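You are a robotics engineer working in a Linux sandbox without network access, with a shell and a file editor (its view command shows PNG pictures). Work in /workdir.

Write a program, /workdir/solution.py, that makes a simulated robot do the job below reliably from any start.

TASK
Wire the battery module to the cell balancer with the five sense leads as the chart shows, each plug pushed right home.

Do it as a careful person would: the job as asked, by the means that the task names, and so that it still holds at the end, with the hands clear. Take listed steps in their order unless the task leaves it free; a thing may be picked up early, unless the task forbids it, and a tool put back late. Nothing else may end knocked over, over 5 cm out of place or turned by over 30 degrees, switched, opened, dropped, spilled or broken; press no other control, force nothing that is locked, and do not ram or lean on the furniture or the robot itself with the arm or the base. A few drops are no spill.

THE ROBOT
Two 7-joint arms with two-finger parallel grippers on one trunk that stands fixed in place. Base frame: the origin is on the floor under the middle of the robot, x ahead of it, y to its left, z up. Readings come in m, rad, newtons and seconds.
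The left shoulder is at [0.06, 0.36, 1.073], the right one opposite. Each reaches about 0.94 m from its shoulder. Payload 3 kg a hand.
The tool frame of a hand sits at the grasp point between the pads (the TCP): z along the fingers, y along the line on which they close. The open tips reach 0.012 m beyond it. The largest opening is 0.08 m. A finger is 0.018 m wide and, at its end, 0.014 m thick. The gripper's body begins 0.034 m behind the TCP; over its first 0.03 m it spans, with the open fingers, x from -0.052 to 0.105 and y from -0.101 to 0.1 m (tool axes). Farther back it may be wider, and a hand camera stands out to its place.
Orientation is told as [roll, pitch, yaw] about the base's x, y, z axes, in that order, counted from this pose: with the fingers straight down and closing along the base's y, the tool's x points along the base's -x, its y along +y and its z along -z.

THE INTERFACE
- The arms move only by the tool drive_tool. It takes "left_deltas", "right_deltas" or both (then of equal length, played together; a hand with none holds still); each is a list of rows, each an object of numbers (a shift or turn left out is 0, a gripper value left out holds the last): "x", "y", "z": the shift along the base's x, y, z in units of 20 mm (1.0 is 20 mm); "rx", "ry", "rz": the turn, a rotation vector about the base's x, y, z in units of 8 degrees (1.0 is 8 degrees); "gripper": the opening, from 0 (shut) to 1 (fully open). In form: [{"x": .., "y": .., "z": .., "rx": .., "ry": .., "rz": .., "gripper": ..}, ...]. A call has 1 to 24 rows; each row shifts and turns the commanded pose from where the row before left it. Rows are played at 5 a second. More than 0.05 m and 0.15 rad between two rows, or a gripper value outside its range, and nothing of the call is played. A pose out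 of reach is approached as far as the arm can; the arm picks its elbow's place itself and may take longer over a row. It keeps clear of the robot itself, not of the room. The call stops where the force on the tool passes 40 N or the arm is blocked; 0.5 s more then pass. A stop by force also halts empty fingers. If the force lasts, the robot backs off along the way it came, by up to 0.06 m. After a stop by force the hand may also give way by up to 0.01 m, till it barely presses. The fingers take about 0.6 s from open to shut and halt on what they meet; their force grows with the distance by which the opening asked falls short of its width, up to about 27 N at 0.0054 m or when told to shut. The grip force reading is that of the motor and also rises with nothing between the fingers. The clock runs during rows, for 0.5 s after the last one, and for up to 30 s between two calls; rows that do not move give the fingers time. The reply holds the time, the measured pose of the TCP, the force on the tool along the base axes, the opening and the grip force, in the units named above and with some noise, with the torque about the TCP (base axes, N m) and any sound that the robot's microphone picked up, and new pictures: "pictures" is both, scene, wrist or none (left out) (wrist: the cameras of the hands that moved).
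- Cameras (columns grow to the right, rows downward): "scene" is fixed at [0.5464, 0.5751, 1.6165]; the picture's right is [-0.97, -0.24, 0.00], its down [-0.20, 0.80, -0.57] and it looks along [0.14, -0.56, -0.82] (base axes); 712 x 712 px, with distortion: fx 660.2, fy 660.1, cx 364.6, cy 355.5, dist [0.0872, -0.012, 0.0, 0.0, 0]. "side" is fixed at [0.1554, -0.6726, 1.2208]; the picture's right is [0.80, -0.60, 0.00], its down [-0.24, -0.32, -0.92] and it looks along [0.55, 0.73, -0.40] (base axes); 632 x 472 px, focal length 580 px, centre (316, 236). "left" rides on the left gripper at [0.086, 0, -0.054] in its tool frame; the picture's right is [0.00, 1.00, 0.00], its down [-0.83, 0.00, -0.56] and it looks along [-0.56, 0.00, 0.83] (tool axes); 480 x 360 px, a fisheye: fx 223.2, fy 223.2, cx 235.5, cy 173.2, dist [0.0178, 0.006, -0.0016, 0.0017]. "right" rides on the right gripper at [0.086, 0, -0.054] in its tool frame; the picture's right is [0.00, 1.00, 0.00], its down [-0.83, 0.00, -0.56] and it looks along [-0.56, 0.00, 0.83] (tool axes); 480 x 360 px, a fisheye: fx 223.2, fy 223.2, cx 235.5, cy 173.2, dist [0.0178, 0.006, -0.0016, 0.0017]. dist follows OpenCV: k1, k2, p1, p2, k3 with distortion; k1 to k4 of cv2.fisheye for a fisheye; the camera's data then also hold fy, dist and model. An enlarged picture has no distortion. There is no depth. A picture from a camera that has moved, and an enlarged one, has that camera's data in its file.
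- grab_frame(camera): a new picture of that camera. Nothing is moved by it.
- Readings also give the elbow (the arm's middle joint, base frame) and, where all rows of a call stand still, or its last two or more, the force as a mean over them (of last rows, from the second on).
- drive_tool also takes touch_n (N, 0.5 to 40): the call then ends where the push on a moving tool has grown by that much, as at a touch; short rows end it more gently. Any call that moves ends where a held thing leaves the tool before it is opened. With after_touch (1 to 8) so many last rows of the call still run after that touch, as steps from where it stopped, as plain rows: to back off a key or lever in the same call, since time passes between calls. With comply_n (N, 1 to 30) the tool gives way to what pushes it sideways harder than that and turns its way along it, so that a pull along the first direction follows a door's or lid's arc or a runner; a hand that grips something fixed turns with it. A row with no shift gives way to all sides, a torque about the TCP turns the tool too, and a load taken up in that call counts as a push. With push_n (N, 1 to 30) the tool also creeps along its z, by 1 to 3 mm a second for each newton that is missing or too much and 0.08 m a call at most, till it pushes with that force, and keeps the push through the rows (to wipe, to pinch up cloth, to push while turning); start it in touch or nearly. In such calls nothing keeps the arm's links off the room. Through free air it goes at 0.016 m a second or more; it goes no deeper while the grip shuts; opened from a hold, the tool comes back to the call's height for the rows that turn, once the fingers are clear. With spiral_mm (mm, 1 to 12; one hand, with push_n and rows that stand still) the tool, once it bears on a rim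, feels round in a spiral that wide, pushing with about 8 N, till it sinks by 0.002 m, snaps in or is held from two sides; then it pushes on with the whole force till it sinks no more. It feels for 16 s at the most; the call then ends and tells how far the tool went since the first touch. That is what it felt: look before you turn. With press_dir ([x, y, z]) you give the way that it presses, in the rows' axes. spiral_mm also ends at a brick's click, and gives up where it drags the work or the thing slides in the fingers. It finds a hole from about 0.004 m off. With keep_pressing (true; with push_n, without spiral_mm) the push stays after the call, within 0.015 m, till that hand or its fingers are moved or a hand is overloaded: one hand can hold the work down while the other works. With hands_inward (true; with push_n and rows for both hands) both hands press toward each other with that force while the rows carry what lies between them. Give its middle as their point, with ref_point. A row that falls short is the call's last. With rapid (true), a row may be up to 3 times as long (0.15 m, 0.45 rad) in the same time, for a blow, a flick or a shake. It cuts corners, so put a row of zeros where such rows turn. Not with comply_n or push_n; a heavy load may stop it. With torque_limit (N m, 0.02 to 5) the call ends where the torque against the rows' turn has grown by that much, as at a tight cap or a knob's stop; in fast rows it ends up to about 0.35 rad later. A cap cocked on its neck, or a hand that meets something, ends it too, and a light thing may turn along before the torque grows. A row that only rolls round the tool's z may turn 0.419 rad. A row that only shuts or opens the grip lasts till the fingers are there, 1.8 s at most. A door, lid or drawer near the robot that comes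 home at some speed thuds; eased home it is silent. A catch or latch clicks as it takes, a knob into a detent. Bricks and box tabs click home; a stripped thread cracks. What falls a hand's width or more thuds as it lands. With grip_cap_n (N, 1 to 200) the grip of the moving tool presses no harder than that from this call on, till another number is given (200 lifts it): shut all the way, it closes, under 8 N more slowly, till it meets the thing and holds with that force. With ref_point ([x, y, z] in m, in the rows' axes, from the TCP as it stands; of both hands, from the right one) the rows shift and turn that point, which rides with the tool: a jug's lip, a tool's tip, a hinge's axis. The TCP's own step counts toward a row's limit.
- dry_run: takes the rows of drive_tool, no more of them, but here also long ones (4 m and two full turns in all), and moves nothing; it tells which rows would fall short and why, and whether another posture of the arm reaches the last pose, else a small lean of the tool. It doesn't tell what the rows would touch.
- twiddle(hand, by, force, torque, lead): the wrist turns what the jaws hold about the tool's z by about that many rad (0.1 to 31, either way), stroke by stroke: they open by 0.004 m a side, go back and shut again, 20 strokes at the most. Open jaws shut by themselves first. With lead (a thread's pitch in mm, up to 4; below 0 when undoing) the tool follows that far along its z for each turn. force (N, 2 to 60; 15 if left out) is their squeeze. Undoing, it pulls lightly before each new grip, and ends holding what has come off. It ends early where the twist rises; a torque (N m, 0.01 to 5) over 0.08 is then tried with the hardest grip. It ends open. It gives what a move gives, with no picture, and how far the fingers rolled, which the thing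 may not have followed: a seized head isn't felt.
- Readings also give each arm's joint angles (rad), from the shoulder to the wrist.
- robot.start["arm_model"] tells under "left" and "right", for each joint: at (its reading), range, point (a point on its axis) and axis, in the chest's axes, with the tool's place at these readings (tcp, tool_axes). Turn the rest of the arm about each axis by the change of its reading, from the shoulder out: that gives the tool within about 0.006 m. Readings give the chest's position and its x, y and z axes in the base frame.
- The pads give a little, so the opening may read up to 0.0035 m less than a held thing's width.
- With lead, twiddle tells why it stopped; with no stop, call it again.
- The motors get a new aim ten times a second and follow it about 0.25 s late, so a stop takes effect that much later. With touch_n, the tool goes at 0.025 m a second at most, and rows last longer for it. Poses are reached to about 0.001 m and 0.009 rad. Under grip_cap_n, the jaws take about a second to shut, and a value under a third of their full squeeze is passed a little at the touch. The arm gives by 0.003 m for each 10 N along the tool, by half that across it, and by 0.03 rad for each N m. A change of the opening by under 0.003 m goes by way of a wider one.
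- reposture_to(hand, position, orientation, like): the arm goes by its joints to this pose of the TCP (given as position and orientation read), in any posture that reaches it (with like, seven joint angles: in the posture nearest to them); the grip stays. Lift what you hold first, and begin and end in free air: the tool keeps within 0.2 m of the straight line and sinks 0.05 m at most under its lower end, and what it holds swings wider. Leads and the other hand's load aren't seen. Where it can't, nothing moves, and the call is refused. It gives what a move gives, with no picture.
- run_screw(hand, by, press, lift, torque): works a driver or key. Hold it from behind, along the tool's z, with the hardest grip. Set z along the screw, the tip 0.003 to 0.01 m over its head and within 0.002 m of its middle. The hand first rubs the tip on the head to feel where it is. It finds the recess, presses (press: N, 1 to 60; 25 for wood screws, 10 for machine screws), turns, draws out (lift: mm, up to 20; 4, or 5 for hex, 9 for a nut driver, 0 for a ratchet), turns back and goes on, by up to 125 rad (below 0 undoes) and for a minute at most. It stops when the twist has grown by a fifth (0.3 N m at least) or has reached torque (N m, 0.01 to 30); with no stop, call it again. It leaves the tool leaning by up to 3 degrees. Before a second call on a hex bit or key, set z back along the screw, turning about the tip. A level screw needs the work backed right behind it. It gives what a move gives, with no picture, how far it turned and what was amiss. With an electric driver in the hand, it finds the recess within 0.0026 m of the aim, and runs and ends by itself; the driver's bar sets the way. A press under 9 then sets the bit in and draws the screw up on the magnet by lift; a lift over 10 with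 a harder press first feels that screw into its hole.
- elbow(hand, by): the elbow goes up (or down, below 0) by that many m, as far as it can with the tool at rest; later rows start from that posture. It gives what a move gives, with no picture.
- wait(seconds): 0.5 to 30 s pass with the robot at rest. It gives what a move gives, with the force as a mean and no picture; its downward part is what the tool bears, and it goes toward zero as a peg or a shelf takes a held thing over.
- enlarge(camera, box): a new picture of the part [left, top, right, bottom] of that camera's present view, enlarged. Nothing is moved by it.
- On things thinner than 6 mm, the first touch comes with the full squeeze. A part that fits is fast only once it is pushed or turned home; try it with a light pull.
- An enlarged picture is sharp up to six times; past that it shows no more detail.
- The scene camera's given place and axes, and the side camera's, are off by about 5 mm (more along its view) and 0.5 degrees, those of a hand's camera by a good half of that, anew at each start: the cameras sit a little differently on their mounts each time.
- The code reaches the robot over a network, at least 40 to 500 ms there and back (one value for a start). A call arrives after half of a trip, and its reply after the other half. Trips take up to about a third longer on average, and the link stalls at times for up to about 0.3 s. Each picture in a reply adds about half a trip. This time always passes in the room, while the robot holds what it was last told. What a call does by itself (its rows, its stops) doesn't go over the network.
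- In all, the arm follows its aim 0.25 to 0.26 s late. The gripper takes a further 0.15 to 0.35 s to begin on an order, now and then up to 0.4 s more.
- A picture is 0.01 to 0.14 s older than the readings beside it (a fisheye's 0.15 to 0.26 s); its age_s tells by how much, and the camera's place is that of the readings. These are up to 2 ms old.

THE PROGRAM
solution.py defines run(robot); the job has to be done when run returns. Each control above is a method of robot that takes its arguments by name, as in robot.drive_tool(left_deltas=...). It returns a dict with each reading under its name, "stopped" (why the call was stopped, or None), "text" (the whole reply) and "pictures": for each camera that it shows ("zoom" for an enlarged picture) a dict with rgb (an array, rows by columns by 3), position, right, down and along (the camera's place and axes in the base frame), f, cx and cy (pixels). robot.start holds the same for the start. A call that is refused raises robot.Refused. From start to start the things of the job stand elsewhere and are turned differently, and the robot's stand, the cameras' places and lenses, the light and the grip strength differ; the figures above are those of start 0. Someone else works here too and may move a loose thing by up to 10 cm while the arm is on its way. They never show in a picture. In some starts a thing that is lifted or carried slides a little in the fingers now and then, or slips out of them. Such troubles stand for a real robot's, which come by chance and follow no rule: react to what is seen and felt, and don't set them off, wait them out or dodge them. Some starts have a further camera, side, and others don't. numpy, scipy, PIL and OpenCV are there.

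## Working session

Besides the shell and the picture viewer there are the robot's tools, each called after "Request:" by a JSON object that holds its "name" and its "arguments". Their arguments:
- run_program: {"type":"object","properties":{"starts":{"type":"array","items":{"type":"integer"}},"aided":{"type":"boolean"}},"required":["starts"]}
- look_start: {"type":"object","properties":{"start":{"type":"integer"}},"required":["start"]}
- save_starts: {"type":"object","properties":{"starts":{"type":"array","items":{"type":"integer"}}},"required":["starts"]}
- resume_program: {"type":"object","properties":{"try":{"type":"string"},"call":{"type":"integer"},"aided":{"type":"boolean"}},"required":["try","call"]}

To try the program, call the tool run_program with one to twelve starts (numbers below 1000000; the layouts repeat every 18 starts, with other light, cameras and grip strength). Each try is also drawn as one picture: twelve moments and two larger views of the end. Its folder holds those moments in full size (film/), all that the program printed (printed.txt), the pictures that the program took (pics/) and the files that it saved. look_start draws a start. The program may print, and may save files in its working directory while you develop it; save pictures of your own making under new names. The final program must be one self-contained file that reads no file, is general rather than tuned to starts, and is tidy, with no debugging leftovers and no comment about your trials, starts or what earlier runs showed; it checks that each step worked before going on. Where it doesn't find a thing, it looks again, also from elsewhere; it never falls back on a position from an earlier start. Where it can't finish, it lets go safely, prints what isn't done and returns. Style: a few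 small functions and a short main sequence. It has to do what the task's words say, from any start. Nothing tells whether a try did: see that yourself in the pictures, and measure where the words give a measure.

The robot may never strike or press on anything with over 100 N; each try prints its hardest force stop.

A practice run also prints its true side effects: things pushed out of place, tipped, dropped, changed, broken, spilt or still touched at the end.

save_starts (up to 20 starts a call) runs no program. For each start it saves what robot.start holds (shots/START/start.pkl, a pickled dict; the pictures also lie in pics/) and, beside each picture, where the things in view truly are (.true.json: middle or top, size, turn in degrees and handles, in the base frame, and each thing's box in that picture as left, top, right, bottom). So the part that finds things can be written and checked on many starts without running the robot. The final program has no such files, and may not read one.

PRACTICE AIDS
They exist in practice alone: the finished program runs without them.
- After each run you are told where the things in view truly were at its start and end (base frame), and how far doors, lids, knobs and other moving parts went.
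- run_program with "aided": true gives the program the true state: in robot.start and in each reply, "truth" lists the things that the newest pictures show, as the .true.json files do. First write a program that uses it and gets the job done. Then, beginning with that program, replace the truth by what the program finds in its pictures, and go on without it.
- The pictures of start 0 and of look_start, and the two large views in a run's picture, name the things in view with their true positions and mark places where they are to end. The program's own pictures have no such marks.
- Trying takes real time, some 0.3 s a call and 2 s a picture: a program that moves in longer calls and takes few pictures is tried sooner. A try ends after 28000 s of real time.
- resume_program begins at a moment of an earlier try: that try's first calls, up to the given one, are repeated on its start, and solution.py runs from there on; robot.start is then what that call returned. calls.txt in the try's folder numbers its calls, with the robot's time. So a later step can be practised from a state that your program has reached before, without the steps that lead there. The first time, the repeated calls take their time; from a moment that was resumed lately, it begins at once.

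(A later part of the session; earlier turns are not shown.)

```bash
cd /workdir; cat > dev/t70.py <<'EOF'
import glob,re,sys
for f in sorted(glob.glob('/workdir/runs/0[23]*/log.txt')):
    if f.split('/')[-2][:3] < sys.argv[1]: continue
    L=open(f).read().split('\n'); step=''
    for i,l in enumerate(L):
        if l.startswith('# STEP'): step=l[7:]
        if 'passed its limit' in l:
            print(f.split('/')[-2], step)
            prev=[m for m in L[max(0,i-8):i] if ' drive ' in m][-2:]
            for m in prev+[l]: print('    ', re.sub(r" q \[.*?\]",'',m)[:190])
EOF
python3 dev/t70.py 020
```

```text
021_start203 ('balancer', 1) plug_in right (15, 18.0, -0.005)
     334 615.2 drive r 1 [0.6125, 0.0059, 0.7565] [-0.1, -18.5, -84.2] F [0.0, 0.2, 0.8] w 0.0293
     335 616.4 drive r 1 [0.6133, 0.0052, 0.7558] [-0.1, -18.5, -84.2] F [1.2, -0.5, 1.4] w 0.0112
     336 617.4 drive r 2 [0.6159, 0.0089, 0.7576] [0.5, -18.0, -84.6] F [-1.4, -1.6, 2.4] w 0.0111 stops so far: 1, the hardest at 42 N stopped in row 2 (right hand): the force on the tool passed
021_start203 ('balancer', 1) plug_in right (15, 18.0, -0.005)
     335 616.4 drive r 1 [0.6133, 0.0052, 0.7558] [-0.1, -18.5, -84.2] F [1.2, -0.5, 1.4] w 0.0112
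     336 617.4 drive r 2 [0.6159, 0.0089, 0.7576] [0.5, -18.0, -84.6] F [-1.4, -1.6, 2.4] w 0.0111 stops so far: 1, the hardest at 42 N stopped in row 2 (right hand): the force on the tool passed
     # TROUBLE the right hand did not reach its place (stopped in row 2 (right hand): the force on the tool passed its limit at 42 N (the readings are from after the stop); the commanded pose is 
021_start217 ('module', 0) shift left (180, 27, 0.004)
     68 138.8 drive l 13 [0.7111, 0.5812, 0.8697] [0.0, -18.2, -101.2] F [-0.5, 0.4, -0.2] w 0.0218
     70 142.7 drive l 11 [0.7682, 0.5664, 0.8409] [-0.1, -26.5, -101.1] F [0.2, 1.1, 0.5] w 0.0218
     72 148.1 drive l 24 [0.7737, 0.575, 0.8229] [-0.1, 3.0, 9.8] F [-0.1, -0.1, -0.5] w 0.0218 stops so far: 1, the hardest at 40 N stopped in row 16 (left hand): the force on the tool passed it
021_start217 ('module', 0) shift left (180, 27, 0.004)
     70 142.7 drive l 11 [0.7682, 0.5664, 0.8409] [-0.1, -26.5, -101.1] F [0.2, 1.1, 0.5] w 0.0218
     72 148.1 drive l 24 [0.7737, 0.575, 0.8229] [-0.1, 3.0, 9.8] F [-0.1, -0.1, -0.5] w 0.0218 stops so far: 1, the hardest at 40 N stopped in row 16 (left hand): the force on the tool passed it
     # TROUBLE the left hand did not reach its place (stopped in row 16 (left hand): the force on the tool passed its limit at 40 N (the readings are from after the stop); the commanded pose is n
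021_start257 ('balancer', 4) plug_in right (15, 18.0, -0.005)
     378 847.7 drive r 1 [0.6428, 0.0008, 0.7592] [0.2, -18.6, -45.4] F [0.9, -0.2, 0.0] w 0.0113
     379 849.0 drive r 2 [0.6371, 0.0101, 0.8182] [0.1, -18.6, -45.5] F [1.2, -0.4, -0.9] w 0.0113
     380 852.3 drive r 9 [0.6411, -0.0662, 0.8351] [0.0, -0.5, -16.5] F [7.3, 12.0, -4.9] w 0.0027 stops so far: 1, the hardest at 60 N stopped in row 7 (right hand): the force on the tool passed
021_start257 ('balancer', 4) plug_in right (15, 18.0, -0.005)
     379 849.0 drive r 2 [0.6371, 0.0101, 0.8182] [0.1, -18.6, -45.5] F [1.2, -0.4, -0.9] w 0.0113
     380 852.3 drive r 9 [0.6411, -0.0662, 0.8351] [0.0, -0.5, -16.5] F [7.3, 12.0, -4.9] w 0.0027 stops so far: 1, the hardest at 60 N stopped in row 7 (right hand): the force on the tool passed
     # TROUBLE the right hand did not reach its place (stopped in row 7 (right hand): the force on the tool passed its limit at 60 N (the readings are from after the stop); the commanded pose is 
021_start257 ('balancer', 4) plug_in right (15, 18.0, -0.005)
     381 854.2 drive r 1 [0.6415, -0.0657, 0.8352] [0.0, -0.5, -16.6] F [0.4, 2.0, -0.8] w 0.0222 stops so far: 1, the hardest at 60 N
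     382 856.3 drive r 2 [0.6448, -0.065, 0.8757] [-1.0, 0.0, -17.0] F [18.7, 15.8, -21.4] w 0.0261 stops so far: 1, the hardest at 60 N
     383 857.7 drive r 5 [0.6402, -0.0697, 0.8723] [-1.3, -0.5, -15.6] F [9.0, 6.5, -10.2] w 0.0431 stops so far: 2, the hardest at 60 N stopped in row 3 (right hand): the force on the tool passe
021_start257 ('balancer', 4) plug_in right (15, 18.0, -0.005)
     382 856.3 drive r 2 [0.6448, -0.065, 0.8757] [-1.0, 0.0, -17.0] F [18.7, 15.8, -21.4] w 0.0261 stops so far: 1, the hardest at 60 N
     383 857.7 drive r 5 [0.6402, -0.0697, 0.8723] [-1.3, -0.5, -15.6] F [9.0, 6.5, -10.2] w 0.0431 stops so far: 2, the hardest at 60 N stopped in row 3 (right hand): the force on the tool passe
     # TROUBLE the right hand did not reach its place (stopped in row 3 (right hand): the force on the tool passed its limit at 55 N (the readings are from after the stop); the commanded pose is 
023_start315 ('balancer', 2) plug_in right (0, 18.0, -0.005)
     136 294.9 drive r 2 [0.638, 0.0268, 0.7756] [-0.2, -18.9, -87.5] F [0.3, -1.0, 0.1] w 0.027
     137 296.4 drive r 1 [0.6386, 0.0254, 0.759] [-0.2, -18.9, -87.5] F [-0.5, -0.3, 0.5] w 0.027
     138 297.7 drive r 1 [0.6389, 0.0255, 0.76] [0.0, -18.8, -87.8] F [1.0, 0.3, 1.0] w 0.0131 stops so far: 1, the hardest at 40 N stopped in row 1 (right hand): the force on the tool passed its
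023_start315 ('module', 4) shift left (28, -32, 0.004)
     246 516.7 drive l 1 [0.6407, 0.2698, 0.7624] [-0.3, 31.1, 123.1] F [2.5, 1.2, 4.3] w 0.0108 stops so far: 1, the hardest at 40 N
     247 518.1 drive l 3 [0.6415, 0.2572, 0.8209] [-0.1, 31.0, 123.2] F [0.7, -0.3, -0.2] w 0.0108 stops so far: 1, the hardest at 40 N
     248 522.1 drive l 9 [0.6329, 0.3594, 0.8355] [-1.6, 33.5, 86.6] F [5.4, -12.4, -1.8] w 0.0107 stops so far: 2, the hardest at 47 N stopped in row 8 (left hand): the force on the tool passed 
023_start315 ('module', 4) shift left (28, -32, 0.004)
     247 518.1 drive l 3 [0.6415, 0.2572, 0.8209] [-0.1, 31.0, 123.2] F [0.7, -0.3, -0.2] w 0.0108 stops so far: 1, the hardest at 40 N
     248 522.1 drive l 9 [0.6329, 0.3594, 0.8355] [-1.6, 33.5, 86.6] F [5.4, -12.4, -1.8] w 0.0107 stops so far: 2, the hardest at 47 N stopped in row 8 (left hand): the force on the tool passed 
     # TROUBLE the left hand did not reach its place (stopped in row 8 (left hand): the force on the tool passed its limit at 47 N (the readings are from after the stop); the commanded pose is no
023_start315 ('module', 4) shift left (28, -32, 0.004)
     250 528.2 drive l 1 [0.6356, 0.3501, 0.7754] [-0.4, 34.5, 86.5] F [2.3, -6.0, 1.1] w 0.0214 stops so far: 2, the hardest at 47 N
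     251 529.4 drive l 2 [0.6329, 0.3505, 0.8248] [0.0, 34.1, 86.7] F [2.5, -7.2, -0.9] w 0.0215 stops so far: 2, the hardest at 47 N
     252 532.4 drive l 14 [0.6302, 0.3392, 0.8648] [-2.1, 19.6, 57.1] F [8.5, -10.2, -4.6] w 0.0207 stops so far: 3, the hardest at 47 N stopped in row 7 (left hand): the force on the tool passed
023_start315 ('module', 4) shift left (28, -32, 0.004)
     251 529.4 drive l 2 [0.6329, 0.3505, 0.8248] [0.0, 34.1, 86.7] F [2.5, -7.2, -0.9] w 0.0215 stops so far: 2, the hardest at 47 N
     252 532.4 drive l 14 [0.6302, 0.3392, 0.8648] [-2.1, 19.6, 57.1] F [8.5, -10.2, -4.6] w 0.0207 stops so far: 3, the hardest at 47 N stopped in row 7 (left hand): the force on the tool passed
     # TROUBLE the left hand did not reach its place (stopped in row 7 (left hand): the force on the tool passed its limit at 47 N (the readings are from after the stop); the commanded pose is no
024_start330 ('module', 0) plug_in left (-28, 18.0, -0.005)
     295 586.4 drive l 1 [0.6595, 0.2242, 0.7601] [-0.4, -18.4, 46.5] F [0.1, -0.4, 0.0] w 0.0112
     296 587.5 drive l 3 [0.6551, 0.2139, 0.8197] [-0.3, -18.3, 46.5] F [0.5, 0.4, -0.8] w 0.0112
     297 591.4 drive l 20 [0.6467, 0.3228, 0.8394] [-1.3, 1.2, 14.5] F [0.3, -4.3, -1.2] w 0.0114 heard: pop stops so far: 1, the hardest at 52 N stopped in row 15 (left hand): the force on the t
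024_start330 ('module', 0) plug_in left (-28, 18.0, -0.005)
     296 587.5 drive l 3 [0.6551, 0.2139, 0.8197] [-0.3, -18.3, 46.5] F [0.5, 0.4, -0.8] w 0.0112
     297 591.4 drive l 20 [0.6467, 0.3228, 0.8394] [-1.3, 1.2, 14.5] F [0.3, -4.3, -1.2] w 0.0114 heard: pop stops so far: 1, the hardest at 52 N stopped in row 15 (left hand): the force on the t
     # TROUBLE the left hand did not reach its place (stopped in row 15 (left hand): the force on the tool passed its limit at 52 N (the readings are from after the stop); the commanded pose is n
025_start336 ('balancer', 2) plug_in right (28, 18.0, -0.005)
     388 938.2 drive r 1 [0.7532, 0.026, 0.8043] [-0.8, -16.1, -1.2] F [-0.4, 0.1, -1.1] w 0.024
     389 939.4 drive r 2 [0.7545, 0.0255, 0.8517] [0.2, -16.0, -1.5] F [-1.6, 0.3, -1.9] w 0.0241
     390 942.8 drive r 14 [0.6787, -0.1137, 0.8485] [1.2, -17.1, -0.6] F [4.2, 15.2, -3.5] w 0.0267 stops so far: 1, the hardest at 50 N stopped in row 8 (right hand): the force on the tool passe
025_start336 ('balancer', 2) plug_in right (28, 18.0, -0.005)
     389 939.4 drive r 2 [0.7545, 0.0255, 0.8517] [0.2, -16.0, -1.5] F [-1.6, 0.3, -1.9] w 0.0241
     390 942.8 drive r 14 [0.6787, -0.1137, 0.8485] [1.2, -17.1, -0.6] F [4.2, 15.2, -3.5] w 0.0267 stops so far: 1, the hardest at 50 N stopped in row 8 (right hand): the force on the tool passe
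     # TROUBLE the right hand did not reach its place (stopped in row 8 (right hand): the force on the tool passed its limit at 50 N (the readings are from after the stop); the commanded pose is 
026_start347 ('balancer', 0) plug_in right (15, 18.0, -0.005)
     282 648.0 drive r 2 [0.6261, 0.0434, 0.7773] [0.1, -15.6, -86.0] F [0.1, -0.7, -0.2] w 0.0303
     283 649.5 drive r 1 [0.6261, 0.0441, 0.7594] [0.1, -15.6, -86.0] F [-0.2, -0.4, 1.2] w 0.0304
     284 650.8 drive r 1 [0.6266, 0.0437, 0.7606] [-0.2, -15.3, -85.9] F [0.7, -0.4, 1.9] w 0.0118 stops so far: 1, the hardest at 40 N stopped in row 1 (right hand): the force on the tool passed
026_start348 ('module', 0) plug_in left (-28, 18.0, -0.005)
     310 676.5 drive l 1 [0.7089, 0.243, 0.7606] [0.3, -17.5, 25.0] F [0.8, 0.0, -0.3] w 0.0109
     311 677.7 drive l 3 [0.7005, 0.2333, 0.8216] [0.4, -17.5, 25.0] F [-0.7, -0.5, -1.0] w 0.0109
     312 681.9 drive l 19 [0.6708, 0.3157, 0.8366] [-0.8, -0.4, 8.7] F [4.3, -3.9, -2.4] w 0.0109 stops so far: 1, the hardest at 46 N stopped in row 13 (left hand): the force on the tool passed 
026_start348 ('module', 0) plug_in left (-28, 18.0, -0.005)
     311 677.7 drive l 3 [0.7005, 0.2333, 0.8216] [0.4, -17.5, 25.0] F [-0.7, -0.5, -1.0] w 0.0109
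     312 681.9 drive l 19 [0.6708, 0.3157, 0.8366] [-0.8, -0.4, 8.7] F [4.3, -3.9, -2.4] w 0.0109 stops so far: 1, the hardest at 46 N stopped in row 13 (left hand): the force on the tool passed 
     # TROUBLE the left hand did not reach its place (stopped in row 13 (left hand): the force on the tool passed its limit at 46 N (the readings are from after the stop); the commanded pose is n
026_start348 ('module', 4) plug_in left (15, 18.0, -0.005)
     345 754.5 drive l 1 [0.7523, 0.2453, 0.8016] [-0.3, -16.0, 0.4] F [-0.7, -0.7, 0.2] w 0.0219 stops so far: 1, the hardest at 46 N
     346 755.6 drive l 2 [0.7525, 0.2461, 0.849] [-0.2, -16.0, 0.5] F [-2.4, 0.4, -3.3] w 0.0225 stops so far: 1, the hardest at 46 N
     347 761.4 drive l 24 [0.6232, 0.3671, 0.9108] [-0.3, -11.5, 0.5] F [4.5, -12.6, -3.9] w 0.0235 heard: pop stops so far: 2, the hardest at 50 N stopped in row 21 (left hand): the force on the
026_start348 ('module', 4) plug_in left (15, 18.0, -0.005)
     346 755.6 drive l 2 [0.7525, 0.2461, 0.849] [-0.2, -16.0, 0.5] F [-2.4, 0.4, -3.3] w 0.0225 stops so far: 1, the hardest at 46 N
     347 761.4 drive l 24 [0.6232, 0.3671, 0.9108] [-0.3, -11.5, 0.5] F [4.5, -12.6, -3.9] w 0.0235 heard: pop stops so far: 2, the hardest at 50 N stopped in row 21 (left hand): the force on the
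     # TROUBLE the left hand did not reach its place (stopped in row 21 (left hand): the force on the tool passed its limit at 50 N (the readings are from after the stop); the commanded pose is n
026_start348 ('module', 3) plug_in left (0, 18.0, -0.005)
     421 943.1 drive l 2 [0.7607, 0.2859, 0.8111] [0.2, -17.8, 0.2] F [-0.1, -0.2, -0.4] w 0.0128 the left tool went since the first touch: [0.0141, 0.0002, 0.0017] stops so far: 2, the hardest a
     422 944.4 drive l 1 [0.7607, 0.2859, 0.8111] [0.2, -17.8, 0.2] F [-0.9, 0.0, -0.6] w 0.0138 stops so far: 2, the hardest at 50 N
     423 945.5 drive l 1 [0.7608, 0.2852, 0.8059] [0.2, -17.8, 0.2] F [-0.3, 0.5, -0.1] w 0.0139 stops so far: 3, the hardest at 50 N stopped in row 1 (left hand): the force on the tool passed it
028_start358 ('balancer', 3) shift right (52, 18, -0.004)
     370 769.1 drive r 2 [0.5997, -0.2415, 0.8118] [-0.1, -18.1, -94.7] F [0.8, 2.3, -0.7] w 0.0227
     371 771.3 drive l 7 [0.5969, 0.274, 0.9289] [-0.1, -10.1, 0.0] F [0.9, 0.0, 0.2] w 0.0242
     372 774.5 drive r 16 [0.5983, -0.2317, 0.8914] [-1.7, -12.3, -33.0] F [0.4, 0.1, 1.4] w 0.0281 heard: pop, thud stops so far: 1, the hardest at 42 N stopped in row 12 (right hand): the force
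028_start358 ('balancer', 3) shift right (52, 18, -0.004)
     371 771.3 drive l 7 [0.5969, 0.274, 0.9289] [-0.1, -10.1, 0.0] F [0.9, 0.0, 0.2] w 0.0242
     372 774.5 drive r 16 [0.5983, -0.2317, 0.8914] [-1.7, -12.3, -33.0] F [0.4, 0.1, 1.4] w 0.0281 heard: pop, thud stops so far: 1, the hardest at 42 N stopped in row 12 (right hand): the force
     # TROUBLE the right hand did not reach its place (stopped in row 12 (right hand): the force on the tool passed its limit at 42 N (the readings are from after the stop); the commanded pose is
030_start363 ('module', 0) haul left (0, 18.0, -0.005)
     429 895.8 drive r 5 [0.5927, -0.334, 0.9382] [0.2, 0.2, 24.7] F [-0.1, 0.1, -0.2] w 0.0303
     430 901.2 drive l 24 [0.6877, 0.2227, 1.0372] [-0.1, -30.5, 0.0] F [0.9, -0.8, -1.5] w 0.0111
     431 906.7 drive l 24 [0.661, 0.0706, 1.2489] [1.4, -43.6, -0.9] F [-0.1, -0.7, -0.5] w 0.0 heard: thud, thud stops so far: 1, the hardest at 42 N stopped in row 24 (left hand): the force on 
030_start363 ('module', 0) haul left (0, 18.0, -0.005)
     430 901.2 drive l 24 [0.6877, 0.2227, 1.0372] [-0.1, -30.5, 0.0] F [0.9, -0.8, -1.5] w 0.0111
     431 906.7 drive l 24 [0.661, 0.0706, 1.2489] [1.4, -43.6, -0.9] F [-0.1, -0.7, -0.5] w 0.0 heard: thud, thud stops so far: 1, the hardest at 42 N stopped in row 24 (left hand): the force on 
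     # TROUBLE the left hand did not reach its place (stopped in row 24 (left hand): the force on the tool passed its limit at 42 N (the readings are from after the stop); the commanded pose is n
030_start365 ('balancer', 1) plug_in right (15, 18.0, -0.005)
     252 548.0 drive r 2 [0.6549, -0.0731, 0.7762] [-0.1, -18.4, -70.3] F [0.1, -0.5, 0.3] w 0.0291
     253 549.5 drive r 1 [0.6551, -0.0736, 0.7586] [-0.1, -18.5, -70.3] F [0.3, 0.8, -0.5] w 0.0291
     254 551.1 drive r 1 [0.6546, -0.072, 0.762] [-0.1, -18.5, -70.3] F [-1.0, 0.1, 2.7] w 0.0112 heard: thud stops so far: 1, the hardest at 40 N stopped in row 1 (right hand): the force on the 
030_start365 ('balancer', 1) plug_in right (0, 18.0, -0.005)
     363 807.9 drive r 2 [0.752, -0.0354, 0.8498] [-0.3, -21.8, 0.0] F [0.2, -0.2, 0.0] w 0.0247 stops so far: 1, the hardest at 40 N
     364 810.1 drive l 7 [0.593, 0.3258, 0.9356] [0.3, -9.9, 0.1] F [-0.9, 0.0, -0.1] w 0.022 stops so far: 1, the hardest at 40 N
     365 815.5 drive r 21 [0.6283, -0.1377, 0.9001] [-1.1, -12.3, -0.8] F [7.8, 7.5, -7.3] w 0.0308 stops so far: 2, the hardest at 58 N stopped in row 19 (right hand): the force on the tool pass
030_start365 ('balancer', 1) plug_in right (0, 18.0, -0.005)
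     364 810.1 drive l 7 [0.593, 0.3258, 0.9356] [0.3, -9.9, 0.1] F [-0.9, 0.0, -0.1] w 0.022 stops so far: 1, the hardest at 40 N
< truncated lines 119-142 >
...stops so far: 4, the hardest at 58 N
     717 1668.2 drive r 20 [0.6385, -0.0996, 0.8377] [0.0, 7.8, -4.2] F [5.5, 9.4, -3.0] w 0.0171 stops so far: 5, the hardest at 58 N stopped in row 18 (right hand): the force on the tool passed
     # TROUBLE the right hand did not reach its place (stopped in row 18 (right hand): the force on the tool passed its limit at 52 N (the readings are from after the stop); the commanded pose is
030_start366 ('module', 1) plug_in left (15, 18.0, -0.005)
     563 1250.7 drive l 8 [0.7521, 0.3631, 0.8035] [1.6, -17.8, 0.1] F [-15.8, -1.8, 8.4] w 0.0112
     564 1251.5 drive l 1 [0.7264, 0.3573, 0.8013] [-0.2, -18.2, -0.2] F [0.5, -6.7, 0.1] w 0.0111
     565 1255.2 drive l 23 [0.6658, 0.3813, 0.8387] [-0.8, -17.4, 47.4] F [2.1, -5.2, -2.3] w 0.0111 heard: pop stops so far: 1, the hardest at 48 N stopped in row 12 (left hand): the force on th
030_start366 ('module', 1) plug_in left (15, 18.0, -0.005)
     564 1251.5 drive l 1 [0.7264, 0.3573, 0.8013] [-0.2, -18.2, -0.2] F [0.5, -6.7, 0.1] w 0.0111
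     565 1255.2 drive l 23 [0.6658, 0.3813, 0.8387] [-0.8, -17.4, 47.4] F [2.1, -5.2, -2.3] w 0.0111 heard: pop stops so far: 1, the hardest at 48 N stopped in row 12 (left hand): the force on th
     # TROUBLE the left hand did not reach its place (stopped in row 12 (left hand): the force on the tool passed its limit at 48 N (the readings are from after the stop); the commanded pose is n
030_start366 ('module', 1) plug_in left (-28, 18.0, -0.005)
     636 1399.5 drive l 1 [0.6387, 0.3215, 0.7594] [0.0, -14.3, 15.5] F [0.2, -0.5, 0.8] w 0.0111 stops so far: 1, the hardest at 48 N
     637 1400.7 drive l 3 [0.6327, 0.3144, 0.8191] [-0.1, -14.4, 15.6] F [9.9, 1.3, -2.9] w 0.0112 stops so far: 1, the hardest at 48 N
     638 1403.5 drive l 8 [0.6415, 0.3433, 0.8411] [0.1, 9.6, 0.7] F [8.7, -8.4, -4.2] w 0.0112 stops so far: 2, the hardest at 48 N stopped in row 8 (left hand): the force on the tool passed its
030_start366 ('module', 1) plug_in left (-28, 18.0, -0.005)
     637 1400.7 drive l 3 [0.6327, 0.3144, 0.8191] [-0.1, -14.4, 15.6] F [9.9, 1.3, -2.9] w 0.0112 stops so far: 1, the hardest at 48 N
     638 1403.5 drive l 8 [0.6415, 0.3433, 0.8411] [0.1, 9.6, 0.7] F [8.7, -8.4, -4.2] w 0.0112 stops so far: 2, the hardest at 48 N stopped in row 8 (left hand): the force on the tool passed its
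     # TROUBLE the left hand did not reach its place (stopped in row 8 (left hand): the force on the tool passed its limit at 45 N (the readings are from after the stop); the commanded pose is no
030_start367 ('balancer', 4) plug_in right (28, 18.0, -0.005)
     366 807.3 drive r 1 [0.6811, 0.1216, 0.7654] [0.7, -18.6, -14.7] F [2.9, -0.3, 11.4] w 0.0112
     367 808.5 drive r 3 [0.6695, 0.1296, 0.8176] [0.2, -17.9, -14.5] F [1.2, -0.1, -1.7] w 0.0112
     368 812.0 drive r 15 [0.6619, 0.0809, 0.8361] [1.5, -4.7, -7.2] F [8.2, 8.5, -3.5] w 0.0028 stops so far: 1, the hardest at 54 N stopped in row 10 (right hand): the force on the tool passed 
030_start367 ('balancer', 4) plug_in right (28, 18.0, -0.005)
     367 808.5 drive r 3 [0.6695, 0.1296, 0.8176] [0.2, -17.9, -14.5] F [1.2, -0.1, -1.7] w 0.0112
     368 812.0 drive r 15 [0.6619, 0.0809, 0.8361] [1.5, -4.7, -7.2] F [8.2, 8.5, -3.5] w 0.0028 stops so far: 1, the hardest at 54 N stopped in row 10 (right hand): the force on the tool passed 
     # TROUBLE the right hand did not reach its place (stopped in row 10 (right hand): the force on the tool passed its limit at 54 N (the readings are from after the stop); the commanded pose is
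030_start367 ('balancer', 4) shift right (28, 18.0, -0.005)
     400 876.4 drive r 1 [0.6746, 0.1102, 0.758] [0.1, -9.3, -0.6] F [0.6, -0.4, 1.2] w 0.0135 stops so far: 1, the hardest at 54 N
     401 877.6 drive r 3 [0.6643, 0.1153, 0.8158] [0.0, -9.1, -0.6] F [2.1, -0.7, -2.8] w 0.0135 stops so far: 1, the hardest at 54 N
     402 880.9 drive r 24 [0.6564, 0.0878, 0.8323] [0.3, -11.0, -21.0] F [2.2, 4.9, -2.6] w 0.0135 stops so far: 2, the hardest at 54 N stopped in row 8 (right hand): the force on the tool passed
030_start367 ('balancer', 4) shift right (28, 18.0, -0.005)
     401 877.6 drive r 3 [0.6643, 0.1153, 0.8158] [0.0, -9.1, -0.6] F [2.1, -0.7, -2.8] w 0.0135 stops so far: 1, the hardest at 54 N
     402 880.9 drive r 24 [0.6564, 0.0878, 0.8323] [0.3, -11.0, -21.0] F [2.2, 4.9, -2.6] w 0.0135 stops so far: 2, the hardest at 54 N stopped in row 8 (right hand): the force on the tool passed
     # TROUBLE the right hand did not reach its place (stopped in row 8 (right hand): the force on the tool passed its limit at 51 N (the readings are from after the stop); the commanded pose is 
030_start367 ('balancer', 4) shift right (28, 18.0, -0.005)
     404 884.3 drive r 1 [0.6516, 0.0926, 0.8317] [0.4, -11.0, -21.0] F [-0.1, 0.3, -1.2] w 0.0246 stops so far: 2, the hardest at 54 N
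     405 885.4 drive r 2 [0.6519, 0.0876, 0.8798] [-0.3, -10.9, -21.1] F [3.1, 1.0, -3.4] w 0.0252 heard: pop stops so far: 2, the hardest at 54 N
     406 888.2 drive r 24 [0.615, 0.0854, 0.8958] [-0.8, -11.6, -22.3] F [4.7, -1.3, -4.5] w 0.039 stops so far: 3, the hardest at 54 N stopped in row 7 (right hand): the force on the tool passed
030_start367 ('balancer', 4) shift right (28, 18.0, -0.005)
     405 885.4 drive r 2 [0.6519, 0.0876, 0.8798] [-0.3, -10.9, -21.1] F [3.1, 1.0, -3.4] w 0.0252 heard: pop stops so far: 2, the hardest at 54 N
     406 888.2 drive r 24 [0.615, 0.0854, 0.8958] [-0.8, -11.6, -22.3] F [4.7, -1.3, -4.5] w 0.039 stops so far: 3, the hardest at 54 N stopped in row 7 (right hand): the force on the tool passed
     # TROUBLE the right hand did not reach its place (stopped in row 7 (right hand): the force on the tool passed its limit at 53 N (the readings are from after the stop); the commanded pose is 
030_start367 ('balancer', 4) shift right (28, 18.0, -0.005)
     406 888.2 drive r 24 [0.615, 0.0854, 0.8958] [-0.8, -11.6, -22.3] F [4.7, -1.3, -4.5] w 0.039 stops so far: 3, the hardest at 54 N stopped in row 7 (right hand): the force on the tool passed
     408 890.0 drive r 5 [0.6006, 0.0769, 0.9123] [-0.5, -11.9, -23.1] F [2.4, 3.5, -1.1] w 0.0309 heard: pop stops so far: 4, the hardest at 54 N stopped in row 4 (right hand): the force on the 
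030_start367 ('balancer', 4) shift right (28, 18.0, -0.005)
     408 890.0 drive r 5 [0.6006, 0.0769, 0.9123] [-0.5, -11.9, -23.1] F [2.4, 3.5, -1.1] w 0.0309 heard: pop stops so far: 4, the hardest at 54 N stopped in row 4 (right hand): the force on the 
     # TROUBLE the right hand did not reach its place (stopped in row 4 (right hand): the force on the tool passed its limit at 47 N (the readings are from after the stop); the commanded pose is 
030_start367 ('balancer', 4) shift right (28, 18.0, -0.005)
     410 893.2 drive r 12 [0.5928, 0.0471, 0.9105] [-0.3, -12.3, -22.9] F [8.7, 15.8, -7.6] w 0.0479 stops so far: 5, the hardest at 58 N stopped in row 5 (right hand): the force on the tool pass
030_start367 ('balancer', 4) shift right (28, 18.0, -0.005)
     410 893.2 drive r 12 [0.5928, 0.0471, 0.9105] [-0.3, -12.3, -22.9] F [8.7, 15.8, -7.6] w 0.0479 stops so far: 5, the hardest at 58 N stopped in row 5 (right hand): the force on the tool pass
     # TROUBLE the right hand did not reach its place (stopped in row 5 (right hand): the force on the tool passed its limit at 58 N (the readings are from after the stop); the commanded pose is 
030_start367 ('balancer', 4) shift right (28, 18.0, -0.005)
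     411 894.2 drive l 1 [0.5935, 0.4764, 0.9286] [-0.2, -9.7, 0.0] F [1.5, -0.6, 0.5] w 0.0335 stops so far: 5, the hardest at 58 N
     412 895.3 drive l 2 [0.5934, 0.4771, 0.9773] [-0.2, -9.7, 0.0] F [0.5, -0.2, -0.9] w 0.0335 stops so far: 5, the hardest at 58 N
     413 896.7 drive r 10 [0.5928, 0.0295, 0.9136] [-1.1, -12.8, -23.1] F [0.4, -0.1, -2.0] w 0.0416 heard: pop stops so far: 6, the hardest at 58 N stopped in row 4 (right hand): the force on th
030_start367 ('balancer', 4) shift right (28, 18.0, -0.005)
     412 895.3 drive l 2 [0.5934, 0.4771, 0.9773] [-0.2, -9.7, 0.0] F [0.5, -0.2, -0.9] w 0.0335 stops so far: 5, the hardest at 58 N
     413 896.7 drive r 10 [0.5928, 0.0295, 0.9136] [-1.1, -12.8, -23.1] F [0.4, -0.1, -2.0] w 0.0416 heard: pop stops so far: 6, the hardest at 58 N stopped in row 4 (right hand): the force on th
     # TROUBLE the right hand did not reach its place (stopped in row 4 (right hand): the force on the tool passed its limit at 55 N (the readings are from after the stop); the commanded pose is 
030_start367 ('balancer', 2) haul right (0, 18.0, -0.005)
     516 1132.2 drive r 1 [0.6808, 0.1053, 0.7572] [0.1, -10.8, 4.0] F [0.3, 0.0, 0.0] w 0.0114 stops so far: 6, the hardest at 58 N
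     517 1133.6 drive r 3 [0.6681, 0.1046, 0.8163] [0.1, -10.9, 4.0] F [-1.2, 0.6, -0.3] w 0.0114 stops so far: 6, the hardest at 58 N
     518 1137.9 drive r 24 [0.64, 0.1173, 0.9213] [-1.3, -6.6, -21.8] F [7.1, 1.5, -10.9] w 0.0118 stops so far: 7, the hardest at 58 N stopped in row 14 (right hand): the force on the tool passe
030_start367 ('balancer', 2) haul right (0, 18.0, -0.005)
     517 1133.6 drive r 3 [0.6681, 0.1046, 0.8163] [0.1, -10.9, 4.0] F [-1.2, 0.6, -0.3] w 0.0114 stops so far: 6, the hardest at 58 N
     518 1137.9 drive r 24 [0.64, 0.1173, 0.9213] [-1.3, -6.6, -21.8] F [7.1, 1.5, -10.9] w 0.0118 stops so far: 7, the hardest at 58 N stopped in row 14 (right hand): the force on the tool passe
     # TROUBLE the right hand did not reach its place (stopped in row 14 (right hand): the force on the tool passed its limit at 49 N (the readings are from after the stop); the commanded pose is
033_start495 
     119 168.7 drive l 4 [0.656, 0.4166, 0.7758] [-0.4, -18.0, 130.9] F [-0.3, -0.6, -0.2] w 0.0359
     120 170.1 drive l 1 [0.6568, 0.4158, 0.768] [-0.4, -18.0, 130.9] F [-0.1, 0.7, 0.8] w 0.0359 stopped in row 1 (left hand): the force on the tool changed by as much as was asked; the commande
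     121 175.9 drive l 1 [0.6557, 0.4154, 0.7685] [-0.2, -17.8, 131.1] F [0.1, -0.6, 1.1] w 0.0 stops so far: 1, the hardest at 40 N stopped in row 1 (left hand): the force on the tool passed its
033_start495 
     130 188.2 drive l 1 [0.6535, 0.4259, 0.7682] [-0.1, -17.9, 130.1] F [0.1, -0.4, 0.4] w 0.0 stops so far: 1, the hardest at 40 N
     131 189.3 drive l 3 [0.6533, 0.4267, 0.8186] [0.2, -18.3, 130.1] F [0.0, -0.1, 0.2] w 0.0 stops so far: 1, the hardest at 40 N
     132 192.4 drive l 2 [0.654, 0.4254, 0.7688] [0.2, -18.2, 130.1] F [0.9, 1.1, 0.3] w 0.0056 stops so far: 2, the hardest at 40 N stopped in row 2 (left hand): the force on the tool passed its
034_start413 ('module', 4) plug_in left (-28, 18.0, -0.005)
     345 761.0 drive l 3 [0.6413, 0.3733, 0.8181] [-0.1, -17.2, 40.4] F [1.5, 1.2, -1.7] w 0.0122
     346 763.4 drive r 8 [0.5909, -0.0632, 0.9876] [-0.1, 13.3, 0.1] F [0.7, 0.7, 0.7] w 0.0219
     347 766.6 drive l 10 [0.6518, 0.3491, 0.8368] [0.6, 0.4, 14.6] F [7.0, 9.1, -0.9] w 0.0121 stops so far: 1, the hardest at 48 N stopped in row 8 (left hand): the force on the tool passed its
034_start413 ('module', 4) plug_in left (-28, 18.0, -0.005)
     346 763.4 drive r 8 [0.5909, -0.0632, 0.9876] [-0.1, 13.3, 0.1] F [0.7, 0.7, 0.7] w 0.0219
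     347 766.6 drive l 10 [0.6518, 0.3491, 0.8368] [0.6, 0.4, 14.6] F [7.0, 9.1, -0.9] w 0.0121 stops so far: 1, the hardest at 48 N stopped in row 8 (left hand): the force on the tool passed its
     # TROUBLE the left hand did not reach its place (stopped in row 8 (left hand): the force on the tool passed its limit at 48 N (the readings are from after the stop); the commanded pose is no
034_start413 ('module', 4) plug_in left (-28, 18.0, -0.005)
     350 774.6 drive l 1 [0.642, 0.4203, 0.7632] [0.0, 0.3, 15.0] F [0.4, 0.1, 0.3] w 0.0234 stops so far: 1, the hardest at 48 N
     351 775.7 drive l 2 [0.6418, 0.4198, 0.8132] [0.3, 0.4, 15.5] F [0.4, 0.1, 0.0] w 0.0234 stops so far: 1, the hardest at 48 N
     352 779.1 drive l 14 [0.6314, 0.4299, 0.8631] [1.4, -3.3, 9.7] F [7.7, -4.6, -6.7] w 0.0267 stops so far: 2, the hardest at 55 N stopped in row 9 (left hand): the force on the tool passed it
034_start413 ('module', 4) plug_in left (-28, 18.0, -0.005)
     351 775.7 drive l 2 [0.6418, 0.4198, 0.8132] [0.3, 0.4, 15.5] F [0.4, 0.1, 0.0] w 0.0234 stops so far: 1, the hardest at 48 N
     352 779.1 drive l 14 [0.6314, 0.4299, 0.8631] [1.4, -3.3, 9.7] F [7.7, -4.6, -6.7] w 0.0267 stops so far: 2, the hardest at 55 N stopped in row 9 (left hand): the force on the tool passed it
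     # TROUBLE the left hand did not reach its place (stopped in row 9 (left hand): the force on the tool passed its limit at 55 N (the readings are from after the stop); the commanded pose is no
034_start413 ('module', 4) plug_in left (-15, 18.0, -0.005)
     461 1039.5 drive l 2 [0.6414, 0.4203, 0.777] [-0.3, -17.6, 48.0] F [-0.2, -0.4, -0.4] w 0.0321 stops so far: 2, the hardest at 55 N
     462 1040.9 drive l 1 [0.6417, 0.4206, 0.7607] [-0.4, -17.7, 48.0] F [2.8, 0.4, 2.2] w 0.0324 stops so far: 2, the hardest at 55 N
     463 1046.4 drive l 1 [0.6415, 0.4207, 0.7606] [-0.2, -17.7, 48.1] F [-0.7, -0.6, -0.1] w 0.0158 stops so far: 3, the hardest at 55 N stopped in row 1 (left hand): the force on the tool passe
034_start415 ('balancer', 1) plug_in left (0, 18.0, -0.005)
     272 539.1 drive l 1 [0.5951, 0.0584, 0.7595] [-0.3, -19.0, -104.1] F [0.6, -0.8, -0.4] w 0.0162 stopped in row 1 (left hand): the held thing left the tool; the commanded pose is now the meas
     273 540.7 drive l 1 [0.5938, 0.059, 0.7678] [0.1, -18.9, -103.8] F [0.7, -0.6, 0.1] w 0.0112
     274 542.0 drive l 1 [0.5934, 0.0595, 0.7685] [0.0, -18.9, -103.8] F [0.3, 0.0, 1.2] w 0.0001 stops so far: 1, the hardest at 40 N stopped in row 1 (left hand): the force on the tool passed i
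034_start415 ('module', 4) plug_in left (-28, 18.0, -0.005)
     354 709.8 drive l 3 [0.6533, 0.3049, 0.8197] [0.0, -16.0, 74.9] F [1.6, -0.8, 1.0] w 0.0124 stops so far: 1, the hardest at 40 N
     355 713.0 drive l 13 [0.6367, 0.298, 0.8411] [0.1, 11.5, 0.2] F [12.7, 3.7, -4.2] w 0.0124 stops so far: 1, the hardest at 40 N
     357 715.3 drive l 6 [0.7237, 0.293, 0.8017] [0.3, -12.4, 0.0] F [0.2, -0.5, 0.9] w 0.0112 stops so far: 2, the hardest at 40 N stopped in row 6 (left hand): the force on the tool passed its 
034_start415 ('module', 4) plug_in left (-28, 18.0, -0.005)
     355 713.0 drive l 13 [0.6367, 0.298, 0.8411] [0.1, 11.5, 0.2] F [12.7, 3.7, -4.2] w 0.0124 stops so far: 1, the hardest at 40 N
     357 715.3 drive l 6 [0.7237, 0.293, 0.8017] [0.3, -12.4, 0.0] F [0.2, -0.5, 0.9] w 0.0112 stops so far: 2, the hardest at 40 N stopped in row 6 (left hand): the force on the tool passed its 
     # TROUBLE the left hand did not reach its place (stopped in row 6 (left hand): the force on the tool passed its limit at 40 N (the readings are from after the stop); the commanded pose is no
```

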